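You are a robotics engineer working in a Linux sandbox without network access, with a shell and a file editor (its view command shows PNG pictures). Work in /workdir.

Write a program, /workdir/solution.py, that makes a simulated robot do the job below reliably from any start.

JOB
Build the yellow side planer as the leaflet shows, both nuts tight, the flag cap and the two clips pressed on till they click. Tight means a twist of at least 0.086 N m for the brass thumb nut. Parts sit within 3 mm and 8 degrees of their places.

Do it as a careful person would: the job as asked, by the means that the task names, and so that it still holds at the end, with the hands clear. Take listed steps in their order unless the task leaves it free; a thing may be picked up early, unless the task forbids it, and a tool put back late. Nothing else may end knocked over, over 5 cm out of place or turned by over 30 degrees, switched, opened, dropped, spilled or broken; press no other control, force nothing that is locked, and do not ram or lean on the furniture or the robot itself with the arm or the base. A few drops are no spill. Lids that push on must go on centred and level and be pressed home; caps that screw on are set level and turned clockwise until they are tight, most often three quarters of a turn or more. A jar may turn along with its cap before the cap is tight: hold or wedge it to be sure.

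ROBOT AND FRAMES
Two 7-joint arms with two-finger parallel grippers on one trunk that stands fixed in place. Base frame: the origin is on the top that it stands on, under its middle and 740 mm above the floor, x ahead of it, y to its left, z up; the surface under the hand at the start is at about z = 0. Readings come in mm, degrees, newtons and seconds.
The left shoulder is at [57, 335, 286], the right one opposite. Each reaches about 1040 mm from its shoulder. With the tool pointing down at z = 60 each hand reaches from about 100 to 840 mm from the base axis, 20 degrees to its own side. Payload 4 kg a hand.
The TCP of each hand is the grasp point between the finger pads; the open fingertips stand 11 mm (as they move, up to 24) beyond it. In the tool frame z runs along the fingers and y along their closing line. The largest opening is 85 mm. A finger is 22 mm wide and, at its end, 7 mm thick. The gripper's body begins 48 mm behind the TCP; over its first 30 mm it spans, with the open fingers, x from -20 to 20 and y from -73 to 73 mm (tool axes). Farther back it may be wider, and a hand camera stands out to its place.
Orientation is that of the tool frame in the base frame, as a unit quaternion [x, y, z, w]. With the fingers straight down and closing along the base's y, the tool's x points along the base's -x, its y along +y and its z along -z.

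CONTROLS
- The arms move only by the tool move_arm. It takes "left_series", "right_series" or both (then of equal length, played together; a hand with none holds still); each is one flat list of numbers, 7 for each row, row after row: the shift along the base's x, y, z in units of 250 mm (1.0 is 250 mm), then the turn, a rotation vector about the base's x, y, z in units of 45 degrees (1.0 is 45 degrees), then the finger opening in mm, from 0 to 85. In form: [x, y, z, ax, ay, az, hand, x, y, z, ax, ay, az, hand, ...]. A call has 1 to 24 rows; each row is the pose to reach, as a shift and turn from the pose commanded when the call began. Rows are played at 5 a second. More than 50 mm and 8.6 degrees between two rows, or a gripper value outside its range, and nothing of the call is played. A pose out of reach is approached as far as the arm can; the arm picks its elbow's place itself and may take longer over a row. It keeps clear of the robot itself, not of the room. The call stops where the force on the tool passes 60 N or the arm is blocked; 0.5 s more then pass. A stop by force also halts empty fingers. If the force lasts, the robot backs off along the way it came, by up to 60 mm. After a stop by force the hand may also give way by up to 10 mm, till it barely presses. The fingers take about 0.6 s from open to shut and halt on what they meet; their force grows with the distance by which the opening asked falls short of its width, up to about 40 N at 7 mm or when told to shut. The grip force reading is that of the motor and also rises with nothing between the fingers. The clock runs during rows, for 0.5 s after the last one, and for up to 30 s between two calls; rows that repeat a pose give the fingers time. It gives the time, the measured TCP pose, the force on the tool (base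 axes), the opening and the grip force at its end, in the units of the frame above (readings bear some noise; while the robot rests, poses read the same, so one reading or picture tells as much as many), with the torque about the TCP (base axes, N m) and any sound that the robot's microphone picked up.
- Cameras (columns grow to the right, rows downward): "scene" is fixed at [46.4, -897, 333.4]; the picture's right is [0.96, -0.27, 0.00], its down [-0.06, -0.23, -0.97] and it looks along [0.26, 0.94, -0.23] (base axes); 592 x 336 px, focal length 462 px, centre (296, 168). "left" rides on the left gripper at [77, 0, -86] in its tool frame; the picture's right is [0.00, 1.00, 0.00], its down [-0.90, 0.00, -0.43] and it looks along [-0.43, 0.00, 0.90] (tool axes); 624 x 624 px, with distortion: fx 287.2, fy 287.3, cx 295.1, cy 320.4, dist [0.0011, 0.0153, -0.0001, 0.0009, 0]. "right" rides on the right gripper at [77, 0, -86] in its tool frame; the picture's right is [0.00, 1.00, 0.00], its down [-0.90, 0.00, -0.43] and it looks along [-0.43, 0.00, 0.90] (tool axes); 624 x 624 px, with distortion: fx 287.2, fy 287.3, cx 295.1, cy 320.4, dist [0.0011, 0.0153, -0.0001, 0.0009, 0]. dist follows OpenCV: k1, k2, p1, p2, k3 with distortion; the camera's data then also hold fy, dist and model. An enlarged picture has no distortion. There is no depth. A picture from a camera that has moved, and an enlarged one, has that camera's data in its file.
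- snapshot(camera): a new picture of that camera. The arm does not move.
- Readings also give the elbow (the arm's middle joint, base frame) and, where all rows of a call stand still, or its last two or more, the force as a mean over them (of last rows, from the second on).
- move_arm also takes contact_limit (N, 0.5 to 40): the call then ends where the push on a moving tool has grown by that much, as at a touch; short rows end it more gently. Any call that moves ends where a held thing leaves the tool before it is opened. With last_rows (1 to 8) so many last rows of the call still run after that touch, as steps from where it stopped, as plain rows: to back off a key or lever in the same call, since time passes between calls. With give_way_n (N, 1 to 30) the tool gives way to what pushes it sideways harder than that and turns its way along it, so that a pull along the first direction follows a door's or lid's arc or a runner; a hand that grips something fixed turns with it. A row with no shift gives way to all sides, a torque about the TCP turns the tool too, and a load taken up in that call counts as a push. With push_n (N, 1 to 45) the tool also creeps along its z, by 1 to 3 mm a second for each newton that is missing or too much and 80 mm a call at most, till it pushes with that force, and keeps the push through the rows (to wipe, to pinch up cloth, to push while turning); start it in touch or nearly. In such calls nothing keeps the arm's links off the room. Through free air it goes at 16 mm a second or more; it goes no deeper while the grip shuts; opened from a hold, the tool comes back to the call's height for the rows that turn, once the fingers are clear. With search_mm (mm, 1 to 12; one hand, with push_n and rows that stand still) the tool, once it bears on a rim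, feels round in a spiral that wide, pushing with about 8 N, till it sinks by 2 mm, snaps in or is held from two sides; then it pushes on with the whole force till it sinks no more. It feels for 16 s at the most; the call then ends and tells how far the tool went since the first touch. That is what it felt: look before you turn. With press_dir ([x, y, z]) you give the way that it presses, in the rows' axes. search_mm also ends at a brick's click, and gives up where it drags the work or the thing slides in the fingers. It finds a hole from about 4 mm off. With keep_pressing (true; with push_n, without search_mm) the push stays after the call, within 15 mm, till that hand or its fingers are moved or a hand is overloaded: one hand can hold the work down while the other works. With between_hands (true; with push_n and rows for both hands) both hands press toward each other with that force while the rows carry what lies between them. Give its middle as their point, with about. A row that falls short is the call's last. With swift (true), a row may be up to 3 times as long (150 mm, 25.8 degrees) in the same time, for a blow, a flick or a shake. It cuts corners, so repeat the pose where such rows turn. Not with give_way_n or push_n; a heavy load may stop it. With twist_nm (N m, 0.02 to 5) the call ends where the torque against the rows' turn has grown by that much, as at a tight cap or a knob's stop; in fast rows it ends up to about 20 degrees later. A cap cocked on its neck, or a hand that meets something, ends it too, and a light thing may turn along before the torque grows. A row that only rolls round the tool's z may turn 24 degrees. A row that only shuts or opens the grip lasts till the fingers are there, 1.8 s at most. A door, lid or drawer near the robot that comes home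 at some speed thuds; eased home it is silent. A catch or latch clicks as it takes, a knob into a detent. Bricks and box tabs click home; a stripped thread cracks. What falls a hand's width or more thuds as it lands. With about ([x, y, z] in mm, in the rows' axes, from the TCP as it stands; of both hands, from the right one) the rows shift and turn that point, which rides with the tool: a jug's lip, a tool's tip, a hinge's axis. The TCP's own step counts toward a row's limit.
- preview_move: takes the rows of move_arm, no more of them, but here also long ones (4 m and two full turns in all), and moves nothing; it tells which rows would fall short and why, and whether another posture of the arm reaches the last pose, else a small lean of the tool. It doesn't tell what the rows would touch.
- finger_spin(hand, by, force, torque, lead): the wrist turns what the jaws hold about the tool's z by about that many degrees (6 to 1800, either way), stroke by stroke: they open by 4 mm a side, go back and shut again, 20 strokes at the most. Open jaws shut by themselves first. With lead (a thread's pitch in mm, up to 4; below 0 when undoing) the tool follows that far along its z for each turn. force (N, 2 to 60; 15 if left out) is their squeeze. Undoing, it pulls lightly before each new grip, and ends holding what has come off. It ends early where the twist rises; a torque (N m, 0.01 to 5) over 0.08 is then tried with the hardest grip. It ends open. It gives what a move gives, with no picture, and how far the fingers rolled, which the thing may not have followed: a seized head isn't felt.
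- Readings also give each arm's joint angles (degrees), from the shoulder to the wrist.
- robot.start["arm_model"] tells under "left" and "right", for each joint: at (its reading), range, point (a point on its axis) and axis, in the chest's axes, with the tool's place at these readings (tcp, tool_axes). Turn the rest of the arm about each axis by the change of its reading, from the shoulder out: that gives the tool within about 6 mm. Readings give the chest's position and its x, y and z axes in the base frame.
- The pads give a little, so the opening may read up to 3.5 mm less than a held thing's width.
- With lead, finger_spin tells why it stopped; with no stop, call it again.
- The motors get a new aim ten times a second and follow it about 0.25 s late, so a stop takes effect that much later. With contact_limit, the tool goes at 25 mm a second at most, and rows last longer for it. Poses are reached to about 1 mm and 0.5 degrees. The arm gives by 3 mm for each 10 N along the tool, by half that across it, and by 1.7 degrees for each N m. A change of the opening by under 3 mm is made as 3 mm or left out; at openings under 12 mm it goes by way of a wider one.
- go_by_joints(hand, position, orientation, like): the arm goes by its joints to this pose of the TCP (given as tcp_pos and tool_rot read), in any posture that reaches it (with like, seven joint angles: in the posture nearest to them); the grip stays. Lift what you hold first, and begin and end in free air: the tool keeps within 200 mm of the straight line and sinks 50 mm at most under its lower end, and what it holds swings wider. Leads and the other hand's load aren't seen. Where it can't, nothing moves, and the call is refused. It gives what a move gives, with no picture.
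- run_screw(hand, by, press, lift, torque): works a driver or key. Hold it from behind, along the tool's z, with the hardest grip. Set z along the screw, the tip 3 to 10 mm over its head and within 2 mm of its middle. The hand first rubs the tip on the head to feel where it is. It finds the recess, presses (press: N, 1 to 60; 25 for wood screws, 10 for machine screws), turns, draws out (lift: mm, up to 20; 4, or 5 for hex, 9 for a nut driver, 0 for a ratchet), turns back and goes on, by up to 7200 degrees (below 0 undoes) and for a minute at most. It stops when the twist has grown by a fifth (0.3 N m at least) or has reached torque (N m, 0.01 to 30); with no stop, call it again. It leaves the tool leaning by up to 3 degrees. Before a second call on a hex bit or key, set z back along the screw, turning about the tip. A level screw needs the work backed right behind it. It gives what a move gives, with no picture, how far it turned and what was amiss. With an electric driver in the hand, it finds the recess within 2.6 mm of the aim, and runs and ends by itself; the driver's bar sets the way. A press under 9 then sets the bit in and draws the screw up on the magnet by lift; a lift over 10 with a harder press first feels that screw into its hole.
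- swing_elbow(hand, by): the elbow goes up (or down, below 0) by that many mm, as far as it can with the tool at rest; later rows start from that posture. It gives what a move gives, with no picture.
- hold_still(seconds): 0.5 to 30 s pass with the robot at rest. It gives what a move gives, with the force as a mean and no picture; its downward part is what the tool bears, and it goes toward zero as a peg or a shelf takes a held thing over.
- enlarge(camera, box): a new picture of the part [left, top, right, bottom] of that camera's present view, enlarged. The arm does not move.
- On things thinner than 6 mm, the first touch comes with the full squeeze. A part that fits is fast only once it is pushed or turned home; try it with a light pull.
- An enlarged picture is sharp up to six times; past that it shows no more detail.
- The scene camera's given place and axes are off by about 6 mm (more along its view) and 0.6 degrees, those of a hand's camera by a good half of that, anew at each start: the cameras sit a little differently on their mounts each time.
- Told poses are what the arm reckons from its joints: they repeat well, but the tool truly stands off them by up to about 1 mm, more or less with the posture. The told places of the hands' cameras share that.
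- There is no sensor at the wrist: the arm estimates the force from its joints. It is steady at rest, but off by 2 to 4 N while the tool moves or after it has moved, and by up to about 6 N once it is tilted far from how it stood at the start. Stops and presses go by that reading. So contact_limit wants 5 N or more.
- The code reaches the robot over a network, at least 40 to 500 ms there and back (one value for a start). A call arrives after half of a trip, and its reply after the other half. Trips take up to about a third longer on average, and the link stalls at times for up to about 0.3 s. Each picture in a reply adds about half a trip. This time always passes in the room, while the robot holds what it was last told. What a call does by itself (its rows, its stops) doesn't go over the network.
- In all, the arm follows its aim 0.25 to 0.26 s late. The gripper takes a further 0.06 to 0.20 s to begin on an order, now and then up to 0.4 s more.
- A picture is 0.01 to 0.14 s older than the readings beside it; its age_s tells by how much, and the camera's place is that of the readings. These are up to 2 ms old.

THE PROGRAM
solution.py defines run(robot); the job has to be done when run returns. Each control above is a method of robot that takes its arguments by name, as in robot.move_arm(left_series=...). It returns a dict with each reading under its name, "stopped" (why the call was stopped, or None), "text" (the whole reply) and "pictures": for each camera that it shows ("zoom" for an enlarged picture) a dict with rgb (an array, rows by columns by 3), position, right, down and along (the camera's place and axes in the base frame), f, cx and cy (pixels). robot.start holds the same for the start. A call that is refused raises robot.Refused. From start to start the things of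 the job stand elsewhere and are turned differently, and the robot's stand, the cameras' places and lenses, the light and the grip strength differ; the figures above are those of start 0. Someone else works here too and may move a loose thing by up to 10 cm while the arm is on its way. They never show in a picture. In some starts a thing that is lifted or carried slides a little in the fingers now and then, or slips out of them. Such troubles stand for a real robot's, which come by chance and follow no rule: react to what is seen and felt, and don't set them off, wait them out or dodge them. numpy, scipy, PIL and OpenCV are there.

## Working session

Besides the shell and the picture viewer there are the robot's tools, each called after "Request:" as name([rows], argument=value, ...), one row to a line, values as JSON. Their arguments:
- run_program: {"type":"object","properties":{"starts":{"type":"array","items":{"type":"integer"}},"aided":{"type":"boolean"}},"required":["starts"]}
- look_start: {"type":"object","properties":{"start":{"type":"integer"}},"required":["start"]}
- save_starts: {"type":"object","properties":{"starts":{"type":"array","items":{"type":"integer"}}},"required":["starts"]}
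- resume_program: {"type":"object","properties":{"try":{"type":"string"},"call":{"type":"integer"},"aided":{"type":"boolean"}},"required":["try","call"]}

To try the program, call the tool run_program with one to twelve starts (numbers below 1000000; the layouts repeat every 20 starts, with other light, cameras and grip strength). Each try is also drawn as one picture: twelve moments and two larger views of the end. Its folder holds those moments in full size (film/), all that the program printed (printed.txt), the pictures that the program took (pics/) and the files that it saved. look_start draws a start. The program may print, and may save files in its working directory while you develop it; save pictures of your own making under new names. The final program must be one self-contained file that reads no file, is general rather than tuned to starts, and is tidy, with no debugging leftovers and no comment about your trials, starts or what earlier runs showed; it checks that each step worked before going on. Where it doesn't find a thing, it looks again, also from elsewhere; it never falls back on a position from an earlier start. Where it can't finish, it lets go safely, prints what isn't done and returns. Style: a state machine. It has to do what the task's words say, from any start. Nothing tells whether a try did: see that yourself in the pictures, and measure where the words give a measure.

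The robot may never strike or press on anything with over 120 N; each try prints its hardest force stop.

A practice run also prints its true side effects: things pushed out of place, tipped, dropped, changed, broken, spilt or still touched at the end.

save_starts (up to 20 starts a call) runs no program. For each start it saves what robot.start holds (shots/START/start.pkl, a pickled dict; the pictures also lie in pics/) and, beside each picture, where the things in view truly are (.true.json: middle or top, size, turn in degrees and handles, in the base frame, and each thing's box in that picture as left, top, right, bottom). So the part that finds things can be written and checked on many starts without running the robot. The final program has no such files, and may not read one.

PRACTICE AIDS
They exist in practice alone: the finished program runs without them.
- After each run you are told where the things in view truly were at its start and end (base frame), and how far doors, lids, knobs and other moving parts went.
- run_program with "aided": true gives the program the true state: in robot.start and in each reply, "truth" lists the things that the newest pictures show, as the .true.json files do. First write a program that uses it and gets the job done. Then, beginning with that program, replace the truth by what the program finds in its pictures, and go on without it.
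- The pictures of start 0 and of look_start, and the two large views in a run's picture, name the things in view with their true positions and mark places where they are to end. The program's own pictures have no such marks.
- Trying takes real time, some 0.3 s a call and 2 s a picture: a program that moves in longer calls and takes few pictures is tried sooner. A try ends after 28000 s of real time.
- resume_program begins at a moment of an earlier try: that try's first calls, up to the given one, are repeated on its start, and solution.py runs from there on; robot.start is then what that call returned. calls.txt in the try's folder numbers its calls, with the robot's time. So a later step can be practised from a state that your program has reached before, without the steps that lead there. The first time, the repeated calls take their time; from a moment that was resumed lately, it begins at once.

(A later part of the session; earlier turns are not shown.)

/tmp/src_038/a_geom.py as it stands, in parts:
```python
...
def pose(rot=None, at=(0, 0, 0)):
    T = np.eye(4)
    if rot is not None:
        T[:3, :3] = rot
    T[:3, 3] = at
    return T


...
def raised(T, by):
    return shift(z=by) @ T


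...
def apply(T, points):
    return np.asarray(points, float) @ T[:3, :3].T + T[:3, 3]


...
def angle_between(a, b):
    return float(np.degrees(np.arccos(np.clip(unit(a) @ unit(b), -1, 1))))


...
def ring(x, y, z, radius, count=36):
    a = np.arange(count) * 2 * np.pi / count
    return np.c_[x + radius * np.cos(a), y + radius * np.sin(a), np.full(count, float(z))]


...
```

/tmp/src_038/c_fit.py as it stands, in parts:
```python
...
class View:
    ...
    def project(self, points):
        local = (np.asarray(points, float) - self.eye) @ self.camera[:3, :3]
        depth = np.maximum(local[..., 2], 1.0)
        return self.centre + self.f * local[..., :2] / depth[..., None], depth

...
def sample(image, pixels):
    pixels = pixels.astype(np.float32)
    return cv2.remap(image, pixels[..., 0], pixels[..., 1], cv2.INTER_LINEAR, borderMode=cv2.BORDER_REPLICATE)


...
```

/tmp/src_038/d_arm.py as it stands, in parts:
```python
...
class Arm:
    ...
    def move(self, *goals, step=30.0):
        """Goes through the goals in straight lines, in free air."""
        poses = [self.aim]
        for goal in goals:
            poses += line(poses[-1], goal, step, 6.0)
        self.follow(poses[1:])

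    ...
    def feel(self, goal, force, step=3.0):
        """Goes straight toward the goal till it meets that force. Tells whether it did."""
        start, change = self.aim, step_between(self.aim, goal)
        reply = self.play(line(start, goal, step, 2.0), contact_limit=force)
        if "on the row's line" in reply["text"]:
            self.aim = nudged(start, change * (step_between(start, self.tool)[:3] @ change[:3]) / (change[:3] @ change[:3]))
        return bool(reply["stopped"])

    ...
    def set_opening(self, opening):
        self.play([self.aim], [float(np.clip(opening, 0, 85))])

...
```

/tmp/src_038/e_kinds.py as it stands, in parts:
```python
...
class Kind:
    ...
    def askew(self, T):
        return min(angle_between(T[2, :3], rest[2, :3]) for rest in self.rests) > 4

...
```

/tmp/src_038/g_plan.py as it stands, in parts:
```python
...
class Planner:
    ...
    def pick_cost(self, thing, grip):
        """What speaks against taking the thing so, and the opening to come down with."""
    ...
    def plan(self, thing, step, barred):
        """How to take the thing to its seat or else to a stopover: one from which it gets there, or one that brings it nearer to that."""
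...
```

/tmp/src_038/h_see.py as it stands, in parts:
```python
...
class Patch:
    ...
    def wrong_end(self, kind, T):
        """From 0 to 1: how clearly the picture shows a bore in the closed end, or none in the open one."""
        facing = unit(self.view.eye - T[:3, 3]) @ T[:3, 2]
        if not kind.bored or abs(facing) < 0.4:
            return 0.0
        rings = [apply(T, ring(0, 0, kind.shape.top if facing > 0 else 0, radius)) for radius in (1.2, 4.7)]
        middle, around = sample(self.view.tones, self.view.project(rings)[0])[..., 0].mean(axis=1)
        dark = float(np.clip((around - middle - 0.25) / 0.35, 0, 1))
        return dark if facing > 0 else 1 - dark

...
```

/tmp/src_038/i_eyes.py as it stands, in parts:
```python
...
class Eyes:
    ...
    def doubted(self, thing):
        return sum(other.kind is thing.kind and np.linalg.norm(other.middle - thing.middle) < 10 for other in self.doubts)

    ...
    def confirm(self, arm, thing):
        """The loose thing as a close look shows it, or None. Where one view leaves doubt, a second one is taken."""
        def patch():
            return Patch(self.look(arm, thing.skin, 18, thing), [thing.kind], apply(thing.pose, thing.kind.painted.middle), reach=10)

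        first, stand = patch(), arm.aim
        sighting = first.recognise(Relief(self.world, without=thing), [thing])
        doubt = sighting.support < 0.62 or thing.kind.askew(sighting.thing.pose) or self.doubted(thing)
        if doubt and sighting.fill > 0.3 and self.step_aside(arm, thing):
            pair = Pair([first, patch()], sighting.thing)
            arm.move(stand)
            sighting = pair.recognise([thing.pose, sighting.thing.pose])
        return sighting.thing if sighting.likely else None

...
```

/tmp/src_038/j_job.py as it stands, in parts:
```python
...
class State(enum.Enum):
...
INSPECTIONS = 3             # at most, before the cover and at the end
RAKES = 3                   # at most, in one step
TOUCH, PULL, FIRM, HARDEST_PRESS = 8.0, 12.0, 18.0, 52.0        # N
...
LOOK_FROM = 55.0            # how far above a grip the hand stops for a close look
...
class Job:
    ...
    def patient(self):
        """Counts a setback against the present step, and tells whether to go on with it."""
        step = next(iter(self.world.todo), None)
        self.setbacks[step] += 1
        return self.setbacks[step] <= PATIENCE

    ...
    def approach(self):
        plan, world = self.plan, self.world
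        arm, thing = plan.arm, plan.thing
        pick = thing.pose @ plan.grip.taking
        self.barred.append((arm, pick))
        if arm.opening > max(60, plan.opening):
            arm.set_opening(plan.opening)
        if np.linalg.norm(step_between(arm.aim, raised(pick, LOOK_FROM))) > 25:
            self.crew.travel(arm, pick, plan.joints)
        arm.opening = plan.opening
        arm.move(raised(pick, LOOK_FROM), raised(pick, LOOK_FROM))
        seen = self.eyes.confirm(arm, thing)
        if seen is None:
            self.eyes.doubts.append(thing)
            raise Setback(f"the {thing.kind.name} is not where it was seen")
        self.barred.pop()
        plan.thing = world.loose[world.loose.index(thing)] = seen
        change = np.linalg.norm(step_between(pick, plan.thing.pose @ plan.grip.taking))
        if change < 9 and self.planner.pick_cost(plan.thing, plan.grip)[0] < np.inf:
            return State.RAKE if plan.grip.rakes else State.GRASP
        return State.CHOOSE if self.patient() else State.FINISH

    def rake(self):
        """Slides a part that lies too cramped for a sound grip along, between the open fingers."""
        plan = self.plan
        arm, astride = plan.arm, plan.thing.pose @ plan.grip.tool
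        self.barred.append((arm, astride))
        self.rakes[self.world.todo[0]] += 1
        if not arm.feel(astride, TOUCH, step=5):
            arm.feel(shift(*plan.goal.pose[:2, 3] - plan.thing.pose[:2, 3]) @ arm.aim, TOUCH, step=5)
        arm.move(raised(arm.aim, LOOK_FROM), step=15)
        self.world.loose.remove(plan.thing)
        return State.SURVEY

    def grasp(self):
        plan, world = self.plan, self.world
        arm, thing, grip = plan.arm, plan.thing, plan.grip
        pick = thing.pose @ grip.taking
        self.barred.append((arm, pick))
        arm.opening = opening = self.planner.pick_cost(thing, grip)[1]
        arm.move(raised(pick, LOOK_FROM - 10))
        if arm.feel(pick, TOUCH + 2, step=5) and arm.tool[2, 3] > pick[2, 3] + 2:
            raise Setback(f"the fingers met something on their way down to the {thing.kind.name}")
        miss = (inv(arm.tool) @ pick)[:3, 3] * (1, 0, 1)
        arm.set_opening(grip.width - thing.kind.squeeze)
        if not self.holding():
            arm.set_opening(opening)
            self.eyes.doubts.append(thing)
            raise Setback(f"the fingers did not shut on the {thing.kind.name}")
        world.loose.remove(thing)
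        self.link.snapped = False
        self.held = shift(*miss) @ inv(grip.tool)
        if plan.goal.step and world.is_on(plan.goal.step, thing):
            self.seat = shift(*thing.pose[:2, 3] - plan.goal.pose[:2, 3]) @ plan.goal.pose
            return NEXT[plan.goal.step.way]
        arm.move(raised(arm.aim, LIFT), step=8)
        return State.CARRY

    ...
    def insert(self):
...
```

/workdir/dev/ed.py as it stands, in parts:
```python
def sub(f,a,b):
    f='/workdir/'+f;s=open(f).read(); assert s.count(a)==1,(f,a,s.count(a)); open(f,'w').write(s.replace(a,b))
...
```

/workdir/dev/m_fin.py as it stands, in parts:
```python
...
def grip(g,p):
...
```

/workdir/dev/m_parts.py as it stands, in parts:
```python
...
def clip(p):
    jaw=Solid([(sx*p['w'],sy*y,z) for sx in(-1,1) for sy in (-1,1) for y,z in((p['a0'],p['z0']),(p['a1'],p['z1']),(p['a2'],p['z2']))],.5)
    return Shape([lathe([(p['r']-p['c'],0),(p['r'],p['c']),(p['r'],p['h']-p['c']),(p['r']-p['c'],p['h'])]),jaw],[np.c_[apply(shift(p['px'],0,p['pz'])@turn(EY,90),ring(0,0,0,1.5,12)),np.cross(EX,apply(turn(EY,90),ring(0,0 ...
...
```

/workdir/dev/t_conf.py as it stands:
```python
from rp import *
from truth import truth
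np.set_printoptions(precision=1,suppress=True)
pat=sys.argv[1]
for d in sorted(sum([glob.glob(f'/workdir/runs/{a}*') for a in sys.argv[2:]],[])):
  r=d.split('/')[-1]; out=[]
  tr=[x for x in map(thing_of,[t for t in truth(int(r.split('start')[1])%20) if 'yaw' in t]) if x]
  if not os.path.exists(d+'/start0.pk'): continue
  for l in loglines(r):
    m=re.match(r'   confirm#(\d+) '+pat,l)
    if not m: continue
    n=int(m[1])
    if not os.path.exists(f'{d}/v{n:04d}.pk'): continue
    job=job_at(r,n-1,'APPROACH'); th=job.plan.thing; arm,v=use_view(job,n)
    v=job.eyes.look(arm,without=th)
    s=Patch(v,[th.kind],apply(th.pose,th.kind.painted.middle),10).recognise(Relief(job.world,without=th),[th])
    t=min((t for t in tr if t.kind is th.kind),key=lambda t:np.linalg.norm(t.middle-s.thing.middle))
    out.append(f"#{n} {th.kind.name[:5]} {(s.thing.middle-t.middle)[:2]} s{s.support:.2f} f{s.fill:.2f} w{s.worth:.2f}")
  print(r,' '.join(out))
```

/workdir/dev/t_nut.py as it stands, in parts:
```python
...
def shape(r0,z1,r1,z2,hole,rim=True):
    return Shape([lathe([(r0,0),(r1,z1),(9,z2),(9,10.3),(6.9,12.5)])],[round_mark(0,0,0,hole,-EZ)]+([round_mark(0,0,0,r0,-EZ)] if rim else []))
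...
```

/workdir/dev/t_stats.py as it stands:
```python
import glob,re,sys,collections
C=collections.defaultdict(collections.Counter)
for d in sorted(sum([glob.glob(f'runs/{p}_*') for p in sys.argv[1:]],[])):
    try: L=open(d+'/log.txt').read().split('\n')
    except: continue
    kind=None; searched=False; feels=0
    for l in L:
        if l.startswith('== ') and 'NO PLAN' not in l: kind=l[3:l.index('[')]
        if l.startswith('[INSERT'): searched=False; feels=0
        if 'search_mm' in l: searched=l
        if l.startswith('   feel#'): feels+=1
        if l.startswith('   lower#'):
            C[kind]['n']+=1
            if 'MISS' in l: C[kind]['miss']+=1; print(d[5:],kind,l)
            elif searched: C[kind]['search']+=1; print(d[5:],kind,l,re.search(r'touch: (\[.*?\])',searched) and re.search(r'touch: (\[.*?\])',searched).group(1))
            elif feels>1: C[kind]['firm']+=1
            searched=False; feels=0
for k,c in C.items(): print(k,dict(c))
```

```bash
cd /workdir && python3 - <<'E'
import sys; sys.path.insert(0,'dev')
from ed import *
sub('src/j_job.py','''        if change < 9 and self.planner.pick_cost(plan.thing, plan.grip)[0] < np.inf:
            return State.RAKE if plan.grip.rakes else State.GRASP
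        return State.CHOOSE if self.patient() else State.FINISH
''','''        cost, opening = (self.router if plan.grip.rakes else self.planner).pick_cost(plan.thing, plan.grip)
        if change > (9 if cost < np.inf else 1):
            return State.CHOOSE if self.patient() else State.FINISH
        arm.opening = plan.opening = opening if cost < np.inf else plan.opening
        arm.move(raised(plan.thing.pose @ plan.grip.taking, LOOK_FROM - 10))
        return State.RAKE if plan.grip.rakes else State.GRASP
''')
sub('src/j_job.py','''        arm.opening = opening = self.planner.pick_cost(thing, grip)[1]
        arm.move(raised(pick, LOOK_FROM - 10))
''','')
sub('src/j_job.py','''            arm.set_opening(opening)
            self.eyes''','''            arm.set_opening(plan.opening)
            self.eyes''')
sub('src/j_job.py','RAKES = 3 ','RAKES = 6 ')
sub('src/h_see.py','''        rings = [apply(T, ring(0, 0, kind.shape.top if facing > 0 else 0, radius)) for radius in (1.2, 4.7)]
        middle, around = sample(self.view.tones, self.view.project(rings)[0])[..., 0].mean(axis=1)
        dark = float(np.clip((around - middle - 0.25) / 0.35, 0, 1))
''','''        rings = [apply(T, ring(0, 0, kind.shape.top if facing > 0 else 0, radius)) for radius in (1.0, 1.8, 2.3, 2.7, 4.7)]
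        *middle, around = sample(self.view.tones, self.view.project(rings)[0])[..., 0]
        dark = float(np.clip((np.percentile(around, 20) - np.percentile(middle, 15) - 0.2) / 0.35, 0, 1))       # its floor may be lit
''')
sub('src/i_eyes.py','''        doubt = sighting.support < 0.62 or thing.kind.askew(sighting.thing.pose) or self.doubted(thing)
''','''        turned_over = angle_between(sighting.thing.pose[2, :3], thing.pose[2, :3]) > 120
        doubt = sighting.support < 0.62 or thing.kind.askew(sighting.thing.pose) or turned_over or self.doubted(thing)
''')
E
grep -n "barred" src/j_job.py; sed -i 's/ {(s.thing.middle-t.middle)\[:2\]} s/ up{s.thing.pose[2,2]:.1f} s/; s/^    t=min((t for t in tr.*$//' dev/t_conf.py; python3 dev/t_conf.py '(thumb|flag cap)' 038_start176 032_start115 028_start94 028_start89 028_start95 038_start149 2>&1 | cut -c1-900
```

```text
54:        self.barred = []
106:            plan = self.planner.choose(things, step, self.barred)
108:                plan = next(filter(None, (self.router.raking(thing, self.barred) for thing in things)), plan)
112:        self.barred = []
120:        self.barred.append((arm, pick))
131:        self.barred.pop()
145:        self.barred.append((arm, astride))
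157:        self.barred.append((arm, pick))
380:        self.barred = []
028_start89 #284 thumb up1.0 s0.84 f0.88 w2.13 #334 thumb up1.0 s0.78 f0.84 w2.02 #349 thumb up1.0 s0.85 f0.94 w2.21 #426 flag  up1.0 s0.92 f0.83 w2.08 #430 flag  up1.0 s0.90 f0.82 w2.08
028_start94 #245 thumb up1.0 s0.86 f0.93 w2.20 #303 thumb up1.0 s0.85 f0.96 w2.23
028_start95 #243 thumb up1.0 s0.85 f0.89 w2.15 #294 thumb up1.0 s0.83 f0.80 w1.90 #393 flag  up-0.0 s0.83 f0.79 w1.93 #432 flag  up1.0 s0.09 f0.00 w-0.12
032_start115 #41 flag  up-0.0 s0.91 f0.78 w2.13 #55 flag  up1.0 s0.99 f0.89 w2.18 #98 flag  up1.0 s0.03 f0.00 w-0.07 #119 thumb up1.0 s0.78 f0.85 w2.03 #136 thumb up-0.0 s0.74 f0.90 w2.07 #162 thumb up-0.0 s0.76 f0.88 w2.06 #188 thumb up-0.0 s0.78 f0.87 w2.06 #201 thumb up1.0 s0.72 f0.93 w2.07 #217 thumb up-0.0 s0.79 f0.85 w2.05 #233 thumb up-1.0 s0.76 f0.80 w1.95 #250 thumb up0.0 s0.80 f0.87 w2.07
038_start149 #275 thumb up1.0 s0.86 f0.89 w2.17 #325 thumb up1.0 s0.81 f0.82 w2.01 #340 thumb up1.0 s0.85 f0.92 w2.19 #482 flag  up1.0 s0.89 f0.85 w2.10
038_start176 #235 thumb up1.0 s0.85 f0.92 w2.18 #285 thumb up1.0 s0.82 f0.85 w2.06 #302 thumb up1.0 s0.84 f0.90 w2.15 #326 thumb up-1.0 s0.79 f0.83 w2.03 #332 thumb up-1.0 s0.81 f0.89 w2.02 #337 thumb up-1.0 s0.79 f0.76 w1.92 #342 thumb up-1.0 s0.82 f0.85 w1.98 #347 thumb up-1.0 s0.78 f0.78 w1.95 #352 thumb up-1.0 s0.81 f0.89 w2.03 #357 thumb up-1.0 s0.78 f0.77 w1.93 #362 thumb up-1.0 s0.76 f0.88 w1.98 #367 thumb up-1.0 s0.79 f0.77 w1.94
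```

```bash
cd /workdir && python3 - <<'E'
import sys; sys.path.insert(0,'dev')
from ed import *
sub('src/j_job.py','''        arm.move(raised(plan.thing.pose @ plan.grip.taking, LOOK_FROM - 10))
''','')
sub('src/j_job.py','''        self.barred.append((arm, pick))
        if arm.feel(pick''','''        self.barred.append((arm, pick))
        arm.move(raised(pick, LOOK_FROM - 10))
        if arm.feel(pick''')
sub('src/j_job.py','''        if not arm.feel(astride''','''        arm.move(raised(astride, LOOK_FROM - 10))
        if not arm.feel(astride''')
sub('dev/t_stats.py',"'NO PLAN' not in l","'NO PLAN' not in l and 'RAKE' not in l")
E
sed -n 112,172p src/j_job.py; python3 dev/t_stats.py 038 | tail -n +16 | head -30;  python3 dev/build.py debug dbg2
```

```text
        self.barred = []
        self.eyes.doubts += things
        raise Setback(f"the {step.kind.name} lies where no hand can take it")

    def approach(self):
        plan, world = self.plan, self.world
        arm, thing = plan.arm, plan.thing
        pick = thing.pose @ plan.grip.taking
        self.barred.append((arm, pick))
        if arm.opening > max(60, plan.opening):
            arm.set_opening(plan.opening)
        if np.linalg.norm(step_between(arm.aim, raised(pick, LOOK_FROM))) > 25:
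            self.crew.travel(arm, pick, plan.joints)
        arm.opening = plan.opening
        arm.move(raised(pick, LOOK_FROM), raised(pick, LOOK_FROM))
        seen = self.eyes.confirm(arm, thing)
        if seen is None:
            self.eyes.doubts.append(thing)
            raise Setback(f"the {thing.kind.name} is not where it was seen")
        self.barred.pop()
        plan.thing = world.loose[world.loose.index(thing)] = seen
        change = np.linalg.norm(step_between(pick, plan.thing.pose @ plan.grip.taking))
        cost, opening = (self.router if plan.grip.rakes else self.planner).pick_cost(plan.thing, plan.grip)
        if change > (9 if cost < np.inf else 1):
            return State.CHOOSE if self.patient() else State.FINISH
        arm.opening = plan.opening = opening if cost < np.inf else plan.opening
        return State.RAKE if plan.grip.rakes else State.GRASP

    def rake(self):
        """Slides a part that lies too cramped for a sound grip along, between the open fingers."""
        plan = self.plan
        arm, astride = plan.arm, plan.thing.pose @ plan.grip.tool
        self.barred.append((arm, astride))
        self.rakes[self.world.todo[0]] += 1
        arm.move(raised(astride, LOOK_FROM - 10))
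        if not arm.feel(astride, TOUCH, step=5):
            arm.feel(shift(*plan.goal.pose[:2, 3] - plan.thing.pose[:2, 3]) @ arm.aim, TOUCH, step=5)
        arm.move(raised(arm.aim, LOOK_FROM), step=15)
        self.world.loose.remove(plan.thing)
        return State.SURVEY

    def grasp(self):
        plan, world = self.plan, self.world
        arm, thing, grip = plan.arm, plan.thing, plan.grip
        pick = thing.pose @ grip.taking
        self.barred.append((arm, pick))
        arm.move(raised(pick, LOOK_FROM - 10))
        if arm.feel(pick, TOUCH + 2, step=5) and arm.tool[2, 3] > pick[2, 3] + 2:
            raise Setback(f"the fingers met something on their way down to the {thing.kind.name}")
        miss = (inv(arm.tool) @ pick)[:3, 3] * (1, 0, 1)
        arm.set_opening(grip.width - thing.kind.squeeze)
        if not self.holding():
            arm.set_opening(plan.opening)
            self.eyes.doubts.append(thing)
            raise Setback(f"the fingers did not shut on the {thing.kind.name}")
        world.loose.remove(thing)
        self.link.snapped = False
        self.held = shift(*miss) @ inv(grip.tool)
        if plan.goal.step and world.is_on(plan.goal.step, thing):
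            self.seat = shift(*thing.pose[:2, 3] - plan.goal.pose[:2, 3]) @ plan.goal.pose
            return NEXT[plan.goal.step.way]
038_start172 short foam    lower#328 MISS h4.9 e0
038_start172 red clip    lower#597 ok h2.6 e0 [1.4, -1.0, -8.0]
038_start177 red clip    lower#437 ok h2.3 e0 [3.9, -1.1, -8.2]
slug {'n': 51, 'miss': 3}
long foam  {'n': 12, 'miss': 1}
short foam {'n': 18, 'miss': 6}
cover {'n': 15, 'firm': 5}
tow arm {'n': 13, 'miss': 1}
tail brack {'n': 12, 'firm': 3}
thumb nut {'n': 23}
flag {'n': 11, 'firm': 1}
flag cap {'n': 11}
red clip {'n': 10, 'search': 6, 'firm': 1}
blue clip {'n': 10, 'search': 1, 'firm': 3}
2698 lines
```

Request:
run_program(starts=[197,142,143,145,146,150,151,153,154,155,158,159])

```text
start 197: the program ran to its end; ended at 1510 s after 560 calls; force stops 0; side effects: none; picture: runs/039_start197/film.png
truly, at the start (base frame, mm): ballast slug middle [177.0, 205.0, 27.0], turned -142.0 degrees; ballast slug middle [152.0, 287.0, 9.0], turned -176.0 degrees; ballast slug middle [250.0, 300.0, 27.0], turned 169.0 degrees; ballast slug middle [213.0, 247.0, 27.0], turned -13.0 degrees; short foam float middle [122.0, 142.0, 9.0], turned -113.0 degrees; long foam float middle [279.0, 212.0, 27.0], turned 81.0 degrees; planer cover middle [405.0, 205.0, 33.0], turned -90.0 degrees; tow arm middle [386.0, -53.0, 48.0], turned -19.0 degrees; tail bracket middle [445.0, -286.0, 34.0], turned -84.0 degrees; strike flag middle [327.0, -294.0, 31.0], turned -180.0 degrees; red release clip middle [128.0, -269.0, 7.0], turned 40.0 degrees; blue release clip middle [223.0, -353.0, 25.0], turned -139.0 degrees; brass thumb nut middle [442.0, 10.0, 25.0], turned 22.0 degrees; brass thumb nut middle [251.0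, -197.0, 25.0], turned 85.0 degrees; flag cap middle [175.0, -16.0, 24.0], turned 44.0 degrees; planer hull middle [280.0, -40.0, 39.0], turned -90.0 degrees
truly, at the end (base frame, mm): ballast slug middle [249.0, -129.0, 31.0], turned -144.0 degrees; ballast slug middle [249.0, 21.0, 31.0], turned -176.0 degrees; ballast slug middle [249.0, -29.0, 31.0], turned 172.0 degrees; ballast slug middle [249.0, -79.0, 31.0], turned -10.0 degrees; short foam float middle [293.0, 26.0, 31.0], turned 180.0 degrees; long foam float middle [293.0, -77.0, 31.0], turned 90.0 degrees; planer cover middle [280.0, -39.0, 47.0], turned -90.0 degrees; tow arm middle [293.0, 9.0, 74.0], turned -93.0 degrees; tail bracket middle [293.0, -129.0, 60.0], turned -92.0 degrees; strike flag middle [341.0, -78.0, 48.0], turned -91.0 degrees; red release clip middle [294.0, 29.0, 116.0], turned 89.0 degrees; blue release clip middle [294.0, -111.0, 88.0], turned 90.0 degrees; brass thumb nut middle [293.0, -9.0, 57.0], turned 2.0 degrees; brass thumb nut middle [293.0, -147.0, 57.0], turned 68.0 degrees; flag cap middle [288.0, -59.0, 60.0], turned 50.0 degrees
== RAKE None 1s
== NO PLAN slug 29s
== RAKE None 1s
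== NO PLAN slug 30s
CHOOSE: the slug lies where no hand can take it
== RAKE None 1s
== NO PLAN slug 27s
== RAKE None 0s
== NO PLAN red clip 41s
== RAKE right c7.2 lean 50 by [-23.3  86.9] 11s
The planer is built.
calls 560 pics 178 real 2558s cpu 309s

start 142: the program ran to its end; ended at 2734 s after 899 calls; force stops 0; side effects: none; picture: runs/039_start142/film.png
truly, at the start (base frame, mm): ballast slug middle [316.0, 235.0, 27.0], turned 55.0 degrees; ballast slug middle [135.0, 205.0, 9.0], turned -176.0 degrees; ballast slug middle [121.0, 242.0, 9.0], turned 23.0 degrees; ballast slug middle [117.0, 209.0, 9.0], turned 3.0 degrees; short foam float middle [129.0, 122.0, 9.0], turned -163.0 degrees; long foam float middle [286.0, 148.0, 27.0], turned 113.0 degrees; planer cover middle [405.0, 155.0, 33.0], turned -90.0 degrees; tow arm middle [446.0, -280.0, 48.0], turned -91.0 degrees; tail bracket middle [450.0, -396.0, 34.0], turned -38.0 degrees; strike flag middle [326.0, -344.0, 31.0], turned -180.0 degrees; red release clip middle [134.0, -161.0, 7.0], turned -106.0 degrees; blue release clip middle [176.0, -424.0, 25.0], turned -132.0 degrees; brass thumb nut middle [374.0, -200.0, 25.0], turned 14.0 degrees; brass thumb nut middle [112.0, -255.0, 7.0], turned 137.0 degrees; flag cap middle [179.0, -239.0, 24.0], turned 109.0 degrees; planer leaflet middle [575.0, -90.0, 133.0], turned -90.0 degrees
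truly, at the end (base frame, mm): ballast slug middle [250.0, -28.0, 31.0], turned 41.0 degrees; long foam float middle [292.0, -126.0, 31.0], turned 89.0 degrees; planer cover middle [280.0, -89.0, 47.0], turned -91.0 degrees; tow arm middle [294.0, -40.0, 74.0], turned -90.0 degrees; tail bracket middle [291.0, -180.0, 60.0], turned -91.0 degrees; strike flag middle [341.0, -129.0, 48.0], turned -91.0 degrees; red release clip middle [294.0, -21.0, 116.0], turned -91.0 degrees; blue release clip middle [291.0, -161.0, 88.0], turned -91.0 degrees; brass thumb nut middle [294.0, -59.0, 57.0], turned -3.0 degrees; brass thumb nut middle [292.0, -197.0, 57.0], turned -177.0 degrees; flag cap middle [288.0, -109.0, 60.0], turned 108.0 degrees
CARRY: the left arm was stopped: stopped in row 9 (left hand): the held thing left the tool; the commanded pose is now the measured one
GRASP: the fingers did not shut on the slug
CARRY: the right arm was stopped: stopped in row 8 (right hand): the held thing left the tool; the commanded pose is now the measured one
== RAKE left c2.2 lean 0 by [-23.3  86.9] 5s
== RAKE left c1.9 lean 10 by [-23.3  86.9] 3s
== RAKE left c1.8 lean 0 by [-45.  -77.9] 2s
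== RAKE left c1.9 lean 10 by [-23.3  86.9] 3s
== RAKE left c1.8 lean 10 by [-45.   77.9] 3s
== RAKE left c1.9 lean 10 by [-45.   77.9] 3s
== RAKE left c1.9 lean 0 by [-23.3 -86.9] 3s
The planer is built.
calls 899 pics 357 real 3961s cpu 547s

start 143: the program ran to its end; ended at 1276 s after 537 calls; force stops 0; side effects: none; picture: runs/039_start143/film.png
truly, at the start (base frame, mm): ballast slug middle [336.0, 299.0, 27.0], turned -156.0 degrees; ballast slug middle [125.0, 147.0, 9.0], turned 52.0 degrees; ballast slug middle [204.0, 254.0, 27.0], turned 26.0 degrees; ballast slug middle [167.0, 241.0, 27.0], turned 103.0 degrees; short foam float middle [285.0, 300.0, 27.0], turned -90.0 degrees; long foam float middle [285.0, 180.0, 27.0], turned -90.0 degrees; planer cover middle [405.0, 205.0, 33.0], turned -90.0 degrees; tow arm middle [437.0, -161.0, 48.0], turned -98.0 degrees; tail bracket middle [441.0, -310.0, 34.0], turned 43.0 degrees; strike flag middle [327.0, -294.0, 31.0], turned -180.0 degrees; red release clip middle [149.0, -71.0, 18.0], turned -95.0 degrees; blue release clip middle [221.0, -340.0, 25.0], turned -23.0 degrees; brass thumb nut middle [397.0, -144.0, 25.0], turned -143.0 degrees; brass thumb nut middle [204.0, -145.0, 25.0], turned 1.0 degrees; flag cap middle [277.0, -267.0, 24.0], turned 136.0 degrees; planer leaflet middle [574.0, -44.0, 133.0], turned -90.0 degrees
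truly, at the end (base frame, mm): ballast slug middle [250.0, -129.0, 31.0], turned -158.0 degrees; ballast slug middle [250.0, -29.0, 31.0], turned 19.0 degrees; ballast slug middle [250.0, 21.0, 31.0], turned 95.0 degrees; short foam float middle [294.0, 26.0, 31.0], turned 0.0 degrees; long foam float middle [293.0, -77.0, 31.0], turned -90.0 degrees; planer cover middle [280.0, -39.0, 47.0], turned -90.0 degrees; tow arm middle [293.0, 9.0, 74.0], turned -89.0 degrees; tail bracket middle [293.0, -130.0, 60.0], turned -89.0 degrees; strike flag middle [342.0, -78.0, 48.0], turned -91.0 degrees; red release clip middle [293.0, 29.0, 116.0], turned -90.0 degrees; blue release clip middle [293.0, -111.0, 88.0], turned 90.0 degrees; brass thumb nut middle [293.0, -9.0, 57.0], turned -168.0 degrees; brass thumb nut middle [294.0, -147.0, 57.0], turned -27.0 degrees
RELEASE: the thumb nut is not on its seat
The planer is built.
calls 537 pics 172 real 2202s cpu 102s

start 145: the program ran to its end; ended at 1421 s after 545 calls; force stops 0; side effects: none; picture: runs/039_start145/film.png
truly, at the start (base frame, mm): ballast slug middle [384.0, 283.0, 27.0], turned 97.0 degrees; ballast slug middle [180.0, 300.0, 9.0], turned -161.0 degrees; ballast slug middle [355.0, 204.0, 27.0], turned -2.0 degrees; ballast slug middle [242.0, 319.0, 27.0], turned 128.0 degrees; short foam float middle [151.0, 186.0, 9.0], turned 10.0 degrees; long foam float middle [258.0, 198.0, 27.0], turned -179.0 degrees; planer cover middle [455.0, 255.0, 33.0], turned -90.0 degrees; tow arm middle [479.0, -161.0, 48.0], turned -73.0 degrees; tail bracket middle [494.0, -247.0, 34.0], turned -165.0 degrees; strike flag middle [376.0, -244.0, 31.0], turned -180.0 degrees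; red release clip middle [237.0, -49.0, 25.0], turned -130.0 degrees; blue release clip middle [149.0, -337.0, 7.0], turned 162.0 degrees; brass thumb nut middle [448.0, -18.0, 25.0], turned 57.0 degrees; brass thumb nut middle [183.0, -94.0, 7.0], turned -51.0 degrees; flag cap middle [201.0, -247.0, 6.0], turned -35.0 degrees; planer hull middle [330.0, 10.0, 39.0], turned -90.0 degrees
truly, at the end (base frame, mm): ballast slug middle [297.0, -79.0, 31.0], turned 101.0 degrees; ballast slug middle [298.0, -28.0, 31.0], turned 4.0 degrees; ballast slug middle [299.0, 21.0, 31.0], turned 128.0 degrees; long foam float middle [342.0, -27.0, 31.0], turned -91.0 degrees; planer cover middle [330.0, 11.0, 47.0], turned -91.0 degrees; tow arm middle [344.0, 59.0, 74.0], turned -92.0 degrees; tail bracket middle [342.0, -80.0, 60.0], turned -92.0 degrees; strike flag middle [391.0, -29.0, 48.0], turned -91.0 degrees; red release clip middle [345.0, 78.0, 116.0], turned 88.0 degrees; blue release clip middle [342.0, -61.0, 88.0], turned -91.0 degrees; brass thumb nut middle [344.0, 40.0, 57.0], turned 39.0 degrees; brass thumb nut middle [341.0, -98.0, 57.0], turned -68.0 degrees
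GRASP: the left arm was stopped: stopped in row 3 (left hand): the held thing left the tool; the commanded pose is now the measured one
GRASP: the left arm was stopped: stopped in row 2 (left hand): the held thing left the tool; the commanded pose is now the measured one
RECOVER: the left arm was stopped: stopped in row 4 (left hand): the held thing left the tool; the commanded pose is now the measured one
== RAKE left c3.2 lean 10 by [-45.   77.9] 1s
== RAKE right c6.4 lean 50 by [ 45.  -77.9] 17s
== RAKE right c5.7 lean 50 by [ 23.3 -86.9] 18s
== RAKE right c5.4 lean 50 by [ 23.3 -86.9] 9s
The planer is built.
calls 545 pics 169 real 2257s cpu 202s

start 146: the program ran to its end; ended at 1396 s after 527 calls; force stops 0; side effects: none; picture: runs/039_start146/film.png
truly, at the start (base frame, mm): ballast slug middle [380.0, 139.0, 27.0], turned 95.0 degrees; ballast slug middle [177.0, 100.0, 9.0], turned -95.0 degrees; ballast slug middle [237.0, 138.0, 27.0], turned -166.0 degrees; ballast slug middle [316.0, 236.0, 27.0], turned -167.0 degrees; short foam float middle [171.0, 163.0, 9.0], turned 51.0 degrees; long foam float middle [335.0, 130.0, 27.0], turned -90.0 degrees; planer cover middle [455.0, 155.0, 33.0], turned -90.0 degrees; tow arm middle [452.0, -104.0, 48.0], turned -13.0 degrees; tail bracket middle [441.0, -397.0, 34.0], turned 62.0 degrees; strike flag middle [377.0, -344.0, 31.0], turned -180.0 degrees; red release clip middle [193.0, -249.0, 8.0], turned -117.0 degrees; blue release clip middle [291.0, -399.0, 25.0], turned 73.0 degrees; brass thumb nut middle [470.0, -241.0, 25.0], turned 72.0 degrees; brass thumb nut middle [177.0, -200.0, 7.0], turned 90.0 degrees; planer leaflet middle [625.0, -90.0, 133.0], turned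 -90.0 degrees; planer project board middle [360.0, -90.0, 14.0], turned -90.0 degrees
truly, at the end (base frame, mm): ballast slug middle [300.0, -179.0, 31.0], turned 95.0 degrees; ballast slug middle [299.0, -128.0, 31.0], turned -101.0 degrees; ballast slug middle [300.0, -78.0, 31.0], turned -167.0 degrees; ballast slug middle [300.0, -29.0, 31.0], turned -175.0 degrees; short foam float middle [344.0, -24.0, 31.0], turned -90.0 degrees; long foam float middle [344.0, -126.0, 31.0], turned -90.0 degrees; planer cover middle [331.0, -89.0, 47.0], turned -90.0 degrees; tow arm middle [344.0, -40.0, 74.0], turned -91.0 degrees; tail bracket middle [344.0, -179.0, 60.0], turned -90.0 degrees; strike flag middle [393.0, -127.0, 48.0], turned -90.0 degrees; red release clip middle [344.0, -21.0, 116.0], turned 90.0 degrees; blue release clip middle [344.0, -161.0, 88.0], turned 90.0 degrees; brass thumb nut middle [343.0, -59.0, 57.0], turned 56.0 degrees; brass thumb nut middle [344.0, -197.0, 57.0], turned 80.0 degrees; flag cap middle [339.0, -109.0, 60.0], turned 151.0 degrees
== RAKE left c2.2 lean 10 by [-23.3  86.9] 2s
The planer is built.
calls 527 pics 154 real 2220s cpu 92s

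start 150: the program ran to its end; ended at 1833 s after 726 calls; force stops 0; side effects: none; picture: runs/039_start150/film.png
truly, at the start (base frame, mm): ballast slug middle [193.0, 242.0, 9.0], turned 179.0 degrees; ballast slug middle [201.0, 349.0, 9.0], turned -37.0 degrees; ballast slug middle [236.0, 338.0, 27.0], turned -180.0 degrees; ballast slug middle [201.0, 286.0, 9.0], turned 171.0 degrees; short foam float middle [306.0, 331.0, 27.0], turned 9.0 degrees; long foam float middle [321.0, 233.0, 27.0], turned -90.0 degrees; planer cover middle [450.0, 287.0, 33.0], turned 84.0 degrees; tow arm middle [487.0, 41.0, 48.0], turned 88.0 degrees; tail bracket middle [309.0, -314.0, 34.0], turned 81.0 degrees; strike flag middle [376.0, -244.0, 31.0], turned -180.0 degrees; red release clip middle [259.0, -56.0, 25.0], turned 140.0 degrees; blue release clip middle [199.0, -363.0, 8.0], turned -102.0 degrees; brass thumb nut middle [443.0, -76.0, 25.0], turned -27.0 degrees; brass thumb nut middle [261.0, -93.0, 25.0], turned -96.0 degrees; flag cap middle [182.0, -262.0, 6.0], turned 73.0 degrees; planer hull middle [330.0, 10.0, 39.0], turned -90.0 degrees
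truly, at the end (base frame, mm): ballast slug middle [298.0, -78.0, 31.0], turned 179.0 degrees; ballast slug middle [300.0, 73.0, 31.0], turned 12.0 degrees; ballast slug middle [298.0, -28.0, 31.0], turned 172.0 degrees; ballast slug middle [299.0, 22.0, 31.0], turned -171.0 degrees; short foam float middle [345.0, 76.0, 31.0], turned 89.0 degrees; long foam float middle [342.0, -26.0, 31.0], turned -91.0 degrees; planer cover middle [330.0, 11.0, 47.0], turned -91.0 degrees; tow arm middle [344.0, 59.0, 74.0], turned -90.0 degrees; tail bracket middle [341.0, -79.0, 60.0], turned -91.0 degrees; strike flag middle [391.0, -29.0, 48.0], turned -92.0 degrees; red release clip middle [344.0, 79.0, 116.0], turned -91.0 degrees; blue release clip middle [342.0, -61.0, 88.0], turned 89.0 degrees; brass thumb nut middle [344.0, 41.0, 57.0], turned -34.0 degrees; brass thumb nut middle [341.0, -97.0, 57.0], turned -175.0 degrees; flag cap middle [338.0, -9.0, 60.0], turned 71.0 degrees
== RAKE None 1s
== RAKE right c2.9 lean 10 by [-23.3 -86.9] 1s
CARRY: the right arm was stopped: stopped in row 9 (right hand): the held thing left the tool; the commanded pose is now the measured one
== RAKE right c7.1 lean 10 by [-23.3 -86.9] 1s
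== RAKE right c4.0 lean 10 by [-23.3 -86.9] 1s
== RAKE right c2.9 lean 10 by [-45.  -77.9] 1s
INSERT: the short foam float did not go on; it is taken anew
CARRY: the right arm was stopped: stopped in row 5 (right hand): the held thing left the tool; the commanded pose is now the measured one
CARRY: the right arm was stopped: stopped in row 4 (right hand): the held thing left the tool; the commanded pose is now the measured one
GRASP: the left arm was stopped: stopped in row 4 (left hand): the held thing left the tool; the commanded pose is now the measured one
CARRY: the left arm was stopped: stopped in row 8 (left hand): the held thing left the tool; the commanded pose is now the measured one
The planer is built.
calls 726 pics 219 real 2855s cpu 189s

start 151: the program ran to its end; ended at 1309 s after 486 calls; force stops 0; side effects: none; picture: runs/039_start151/film.png
truly, at the start (base frame, mm): ballast slug middle [198.0, 252.0, 9.0], turned 57.0 degrees; ballast slug middle [388.0, 284.0, 27.0], turned 21.0 degrees; ballast slug middle [174.0, 313.0, 9.0], turned 39.0 degrees; ballast slug middle [263.0, 285.0, 27.0], turned 69.0 degrees; short foam float middle [318.0, 342.0, 27.0], turned -173.0 degrees; long foam float middle [335.0, 230.0, 27.0], turned -90.0 degrees; planer cover middle [455.0, 255.0, 33.0], turned -90.0 degrees; tow arm middle [461.0, -181.0, 48.0], turned 26.0 degrees; tail bracket middle [504.0, -315.0, 34.0], turned 39.0 degrees; strike flag middle [377.0, -244.0, 31.0], turned -180.0 degrees; red release clip middle [240.0, -72.0, 25.0], turned 90.0 degrees; blue release clip middle [186.0, -329.0, 7.0], turned -139.0 degrees; brass thumb nut middle [459.0, 103.0, 25.0], turned 156.0 degrees; brass thumb nut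 middle [173.0, -197.0, 7.0], turned 65.0 degrees; flag cap middle [220.0, -226.0, 24.0], turned -122.0 degrees; planer leaflet middle [630.0, 5.0, 133.0], turned -89.0 degrees
truly, at the end (base frame, mm): ballast slug middle [298.0, -79.0, 31.0], turned 11.0 degrees; ballast slug middle [298.0, -29.0, 31.0], turned 68.0 degrees; short foam float middle [343.0, 76.0, 31.0], turned 179.0 degrees; long foam float middle [342.0, -27.0, 31.0], turned -90.0 degrees; planer cover middle [330.0, 11.0, 47.0], turned -90.0 degrees; tow arm middle [342.0, 60.0, 74.0], turned -89.0 degrees; tail bracket middle [342.0, -79.0, 60.0], turned -92.0 degrees; strike flag middle [391.0, -27.0, 48.0], turned -90.0 degrees; red release clip middle [342.0, 79.0, 116.0], turned 90.0 degrees; blue release clip middle [343.0, -61.0, 88.0], turned -90.0 degrees; brass thumb nut middle [343.0, 41.0, 57.0], turned 129.0 degrees; brass thumb nut middle [342.0, -97.0, 57.0], turned 46.0 degrees
== RAKE right c4.0 lean 40 by [ -0. -90.] 6s
The planer is built.
calls 486 pics 151 real 2187s cpu 130s

start 153: the program ran to its end; ended at 1492 s after 628 calls; force stops 0; side effects: none; picture: runs/039_start153/film.png
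truly, at the start (base frame, mm): ballast slug middle [387.0, 203.0, 27.0], turned 172.0 degrees; ballast slug middle [153.0, 143.0, 9.0], turned -141.0 degrees; ballast slug middle [188.0, 189.0, 9.0], turned -147.0 degrees; ballast slug middle [259.0, 229.0, 27.0], turned 149.0 degrees; short foam float middle [235.0, 294.0, 27.0], turned 88.0 degrees; long foam float middle [333.0, 140.0, 27.0], turned -3.0 degrees; planer cover middle [455.0, 205.0, 33.0], turned -90.0 degrees; tow arm middle [479.0, -44.0, 48.0], turned -116.0 degrees; tail bracket middle [463.0, -307.0, 34.0], turned 141.0 degrees; strike flag middle [376.0, -294.0, 31.0], turned -180.0 degrees; red release clip middle [171.0, -245.0, 7.0], turned -64.0 degrees; blue release clip middle [185.0, -378.0, 7.0], turned 162.0 degrees; brass thumb nut middle [478.0, -118.0, 25.0], turned -56.0 degrees; brass thumb nut middle [158.0, -188.0, 7.0], turned 75.0 degrees; flag cap middle [235.0, -4.0, 24.0], turned 174.0 degrees; planer leaflet middle [624.0, -70.0, 133.0], turned -90.0 degrees
truly, at the end (base frame, mm): ballast slug middle [299.0, -130.0, 31.0], turned 170.0 degrees; ballast slug middle [300.0, 21.0, 31.0], turned 154.0 degrees; long foam float middle [343.0, -77.0, 31.0], turned -90.0 degrees; planer cover middle [330.0, -40.0, 47.0], turned -90.0 degrees; tow arm middle [343.0, 8.0, 74.0], turned -90.0 degrees; tail bracket middle [343.0, -131.0, 60.0], turned -91.0 degrees; strike flag middle [392.0, -79.0, 48.0], turned -90.0 degrees; red release clip middle [343.0, 28.0, 116.0], turned 90.0 degrees; blue release clip middle [343.0, -112.0, 88.0], turned 91.0 degrees; brass thumb nut middle [344.0, -10.0, 57.0], turned -77.0 degrees; brass thumb nut middle [342.0, -148.0, 57.0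], turned 65.0 degrees; flag cap middle [338.0, -60.0, 60.0], turned -169.0 degrees
CARRY: the slug has slipped out of the fingers
CARRY: the left arm was stopped: stopped in row 8 (left hand): the held thing left the tool; the commanded pose is now the measured one
== RAKE right c2.5 lean 30 by [-23.3 -86.9] 3s
The planer is built.
calls 628 pics 178 real 2368s cpu 89s

start 154: the program ran to its end; ended at 1254 s after 485 calls; force stops 0; side effects: none; picture: runs/039_start154/film.png
truly, at the start (base frame, mm): ballast slug middle [192.0, 292.0, 9.0], turned 140.0 degrees; ballast slug middle [201.0, 190.0, 9.0], turned 79.0 degrees; ballast slug middle [155.0, 285.0, 9.0], turned -94.0 degrees; ballast slug middle [164.0, 233.0, 9.0], turned 23.0 degrees; short foam float middle [223.0, 243.0, 27.0], turned 86.0 degrees; long foam float middle [318.0, 178.0, 27.0], turned 93.0 degrees; planer cover middle [455.0, 205.0, 33.0], turned -90.0 degrees; tow arm middle [416.0, 19.0, 48.0], turned 99.0 degrees; tail bracket middle [345.0, -382.0, 34.0], turned -177.0 degrees; strike flag middle [376.0, -294.0, 31.0], turned -180.0 degrees; red release clip middle [187.0, -208.0, 8.0], turned -108.0 degrees; blue release clip middle [184.0, -371.0, 7.0], turned 96.0 degrees; brass thumb nut middle [404.0, -107.0, 25.0], turned 91.0 degrees; brass thumb nut middle [231.0, -307.0, 25.0], turned -27.0 degrees; planer leaflet middle [628.0, -53.0, 133.0], turned -90.0 degrees; planer hull middle [330.0, -40.0, 39.0], turned -90.0 degrees
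truly, at the end (base frame, mm): ballast slug middle [299.0, -28.0, 31.0], turned 154.0 degrees; ballast slug middle [298.0, -78.0, 31.0], turned 73.0 degrees; short foam float middle [344.0, 26.0, 31.0], turned 89.0 degrees; long foam float middle [342.0, -76.0, 31.0], turned 89.0 degrees; planer cover middle [330.0, -39.0, 47.0], turned -91.0 degrees; tow arm middle [344.0, 10.0, 74.0], turned -89.0 degrees; tail bracket middle [341.0, -129.0, 60.0], turned -91.0 degrees; strike flag middle [391.0, -79.0, 48.0], turned -91.0 degrees; red release clip middle [343.0, 29.0, 116.0], turned 89.0 degrees; blue release clip middle [341.0, -111.0, 88.0], turned -91.0 degrees; brass thumb nut middle [343.0, -9.0, 57.0], turned 10.0 degrees; brass thumb nut middle [341.0, -147.0, 57.0], turned -47.0 degrees
GRASP: the right arm was stopped: stopped in row 4 (right hand): the held thing left the tool; the commanded pose is now the measured one
The planer is built.
calls 485 pics 142 real 2217s cpu 164s

start 155: the program ran to its end; ended at 1205 s after 519 calls; force stops 0; side effects: none; picture: runs/039_start155/film.png
truly, at the start (base frame, mm): ballast slug middle [176.0, 277.0, 7.0], turned 89.0 degrees; ballast slug middle [389.0, 199.0, 27.0], turned 11.0 degrees; ballast slug middle [182.0, 345.0, 9.0], turned 175.0 degrees; ballast slug middle [336.0, 189.0, 27.0], turned -44.0 degrees; short foam float middle [269.0, 341.0, 27.0], turned 178.0 degrees; long foam float middle [164.0, 202.0, 19.0], turned -180.0 degrees; planer cover middle [455.0, 255.0, 33.0], turned -90.0 degrees; tow arm middle [414.0, -148.0, 48.0], turned 166.0 degrees; tail bracket middle [493.0, -359.0, 34.0], turned -13.0 degrees; strike flag middle [376.0, -244.0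, 31.0], turned -180.0 degrees; red release clip middle [316.0, -238.0, 25.0], turned -62.0 degrees; blue release clip middle [269.0, -303.0, 25.0], turned 23.0 degrees; brass thumb nut middle [491.0, -87.0, 25.0], turned -112.0 degrees; brass thumb nut middle [259.0, -17.0, 25.0], turned -85.0 degrees; flag cap middle [177.0, -78.0, 7.0], turned -85.0 degrees; planer hull middle [330.0, 10.0, 39.0], turned -90.0 degrees
truly, at the end (base frame, mm): ballast slug middle [299.0, 70.0, 31.0], turned 63.0 degrees; ballast slug middle [300.0, -30.0, 31.0], turned 9.0 degrees; ballast slug middle [299.0, 20.0, 31.0], turned -177.0 degrees; ballast slug middle [300.0, -80.0, 31.0], turned -43.0 degrees; short foam float middle [343.0, 76.0, 31.0], turned -90.0 degrees; long foam float middle [344.0, -27.0, 31.0], turned -90.0 degrees; planer cover middle [330.0, 10.0, 47.0], turned -90.0 degrees; tow arm middle [342.0, 58.0, 74.0], turned -88.0 degrees; tail bracket middle [344.0, -81.0, 60.0], turned -90.0 degrees; strike flag middle [392.0, -29.0, 48.0], turned -90.0 degrees; red release clip middle [342.0, 78.0, 116.0], turned 91.0 degrees; blue release clip middle [344.0, -62.0, 88.0], turned 89.0 degrees; brass thumb nut middle [343.0, 40.0, 57.0], turned -138.0 degrees; brass thumb nut middle [344.0, -98.0, 57.0], turned -61.0 degrees; flag cap middle [338.0, -10.0, 60.0], turned -150.0 degrees
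The planer is built.
calls 519 pics 155 real 2180s cpu 98s

start 158: the program ran to its end; ended at 1563 s after 558 calls; force stops 0; side effects: none; picture: runs/039_start158/film.png
truly, at the start (base frame, mm): ballast slug middle [150.0, 180.0, 9.0], turned -1.0 degrees; ballast slug middle [217.0, 239.0, 27.0], turned -15.0 degrees; ballast slug middle [283.0, 218.0, 27.0], turned 75.0 degrees; ballast slug middle [228.0, 196.0, 27.0], turned 76.0 degrees; short foam float middle [335.0, 300.0, 27.0], turned -90.0 degrees; long foam float middle [335.0, 180.0, 27.0], turned -90.0 degrees; planer cover middle [455.0, 205.0, 33.0], turned -90.0 degrees; tow arm middle [462.0, -231.0, 48.0], turned 76.0 degrees; tail bracket middle [388.0, -409.0, 34.0], turned -12.0 degrees; strike flag middle [376.0, -294.0, 31.0], turned -180.0 degrees; red release clip middle [254.0, -143.0, 25.0], turned 85.0 degrees; blue release clip middle [235.0, -326.0, 25.0], turned -45.0 degrees; brass thumb nut middle [426.0, -114.0, 25.0], turned 113.0 degrees; brass thumb nut middle [273.0, -190.0, 25.0], turned -21.0 degrees; flag cap middle [200.0, -131.0, 6.0], turned -98.0 degrees; planer leaflet middle [630.0, -59.0, 133.0], turned -88.0 degrees
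truly, at the end (base frame, mm): ballast slug middle [300.0, -81.0, 31.0], turned 82.0 degrees; short foam float middle [343.0, 25.0, 31.0], turned -90.0 degrees; long foam float middle [344.0, -78.0, 31.0], turned -90.0 degrees; planer cover middle [331.0, -41.0, 47.0], turned -90.0 degrees; tow arm middle [344.0, 8.0, 74.0], turned -92.0 degrees; tail bracket middle [345.0, -131.0, 60.0], turned -91.0 degrees; strike flag middle [393.0, -79.0, 48.0], turned -90.0 degrees; red release clip middle [344.0, 28.0, 116.0], turned 90.0 degrees; blue release clip middle [345.0, -112.0, 88.0], turned 92.0 degrees; brass thumb nut middle [343.0, -10.0, 57.0], turned 93.0 degrees; brass thumb nut middle [344.0, -148.0, 57.0], turned -42.0 degrees; flag cap middle [339.0, -61.0, 60.0], turned -97.0 degrees
GRASP: the left arm was stopped: stopped in row 4 (left hand): the held thing left the tool; the commanded pose is now the measured one
CARRY: the right arm was stopped: stopped in row 21 (right hand): the held thing left the tool; the commanded pose is now the measured one
INSERT: the red clip did not go on; it is taken anew
The planer is built.
calls 558 pics 165 real 2410s cpu 69s

start 159: the program ran to its end; ended at 1212 s after 492 calls; force stops 0; side effects: none; picture: runs/039_start159/film.png
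truly, at the start (base frame, mm): ballast slug middle [265.0, 272.0, 27.0], turned 165.0 degrees; ballast slug middle [385.0, 152.0, 27.0], turned -79.0 degrees; ballast slug middle [212.0, 236.0, 27.0], turned -95.0 degrees; ballast slug middle [150.0, 172.0, 9.0], turned 117.0 degrees; short foam float middle [342.0, 294.0, 27.0], turned -128.0 degrees; long foam float middle [335.0, 180.0, 27.0], turned -90.0 degrees; planer cover middle [455.0, 205.0, 33.0], turned -90.0 degrees; tow arm middle [456.0, -219.0, 48.0], turned 156.0 degrees; tail bracket middle [467.0, -351.0, 34.0], turned 54.0 degrees; strike flag middle [376.0, -294.0, 31.0], turned -180.0 degrees; red release clip middle [218.0, -307.0, 25.0], turned -29.0 degrees; blue release clip middle [223.0, -386.0, 25.0], turned 46.0 degrees; brass thumb nut middle [398.0, 35.0, 25.0], turned -92.0 degrees; brass thumb nut middle [184.0, -133.0, 7.0], turned 137.0 degrees; flag cap middle [157.0, -201.0, 6.0], turned -60.0 degrees; planer leaflet middle [628.0, -52.0, 133.0], turned -89.0 degrees
truly, at the end (base frame, mm): ballast slug middle [298.0, -30.0, 31.0], turned 165.0 degrees; ballast slug middle [299.0, -130.0, 31.0], turned -78.0 degrees; short foam float middle [342.0, 25.0, 31.0], turned -90.0 degrees; long foam float middle [343.0, -77.0, 31.0], turned -89.0 degrees; planer cover middle [330.0, -40.0, 47.0], turned -89.0 degrees; tow arm middle [343.0, 9.0, 74.0], turned -91.0 degrees; tail bracket middle [344.0, -130.0, 60.0], turned -89.0 degrees; strike flag middle [392.0, -78.0, 48.0], turned -90.0 degrees; red release clip middle [343.0, 28.0, 116.0], turned 91.0 degrees; blue release clip middle [343.0, -112.0, 88.0], turned -90.0 degrees; brass thumb nut middle [344.0, -148.0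, 57.0], turned -121.0 degrees; brass thumb nut middle [342.0, -10.0, 57.0], turned 47.0 degrees; flag cap middle [338.0, -60.0, 60.0], turned -56.0 degrees
GRASP: the fingers did not shut on the slug
The planer is built.
calls 492 pics 149 real 2032s cpu 67s
```

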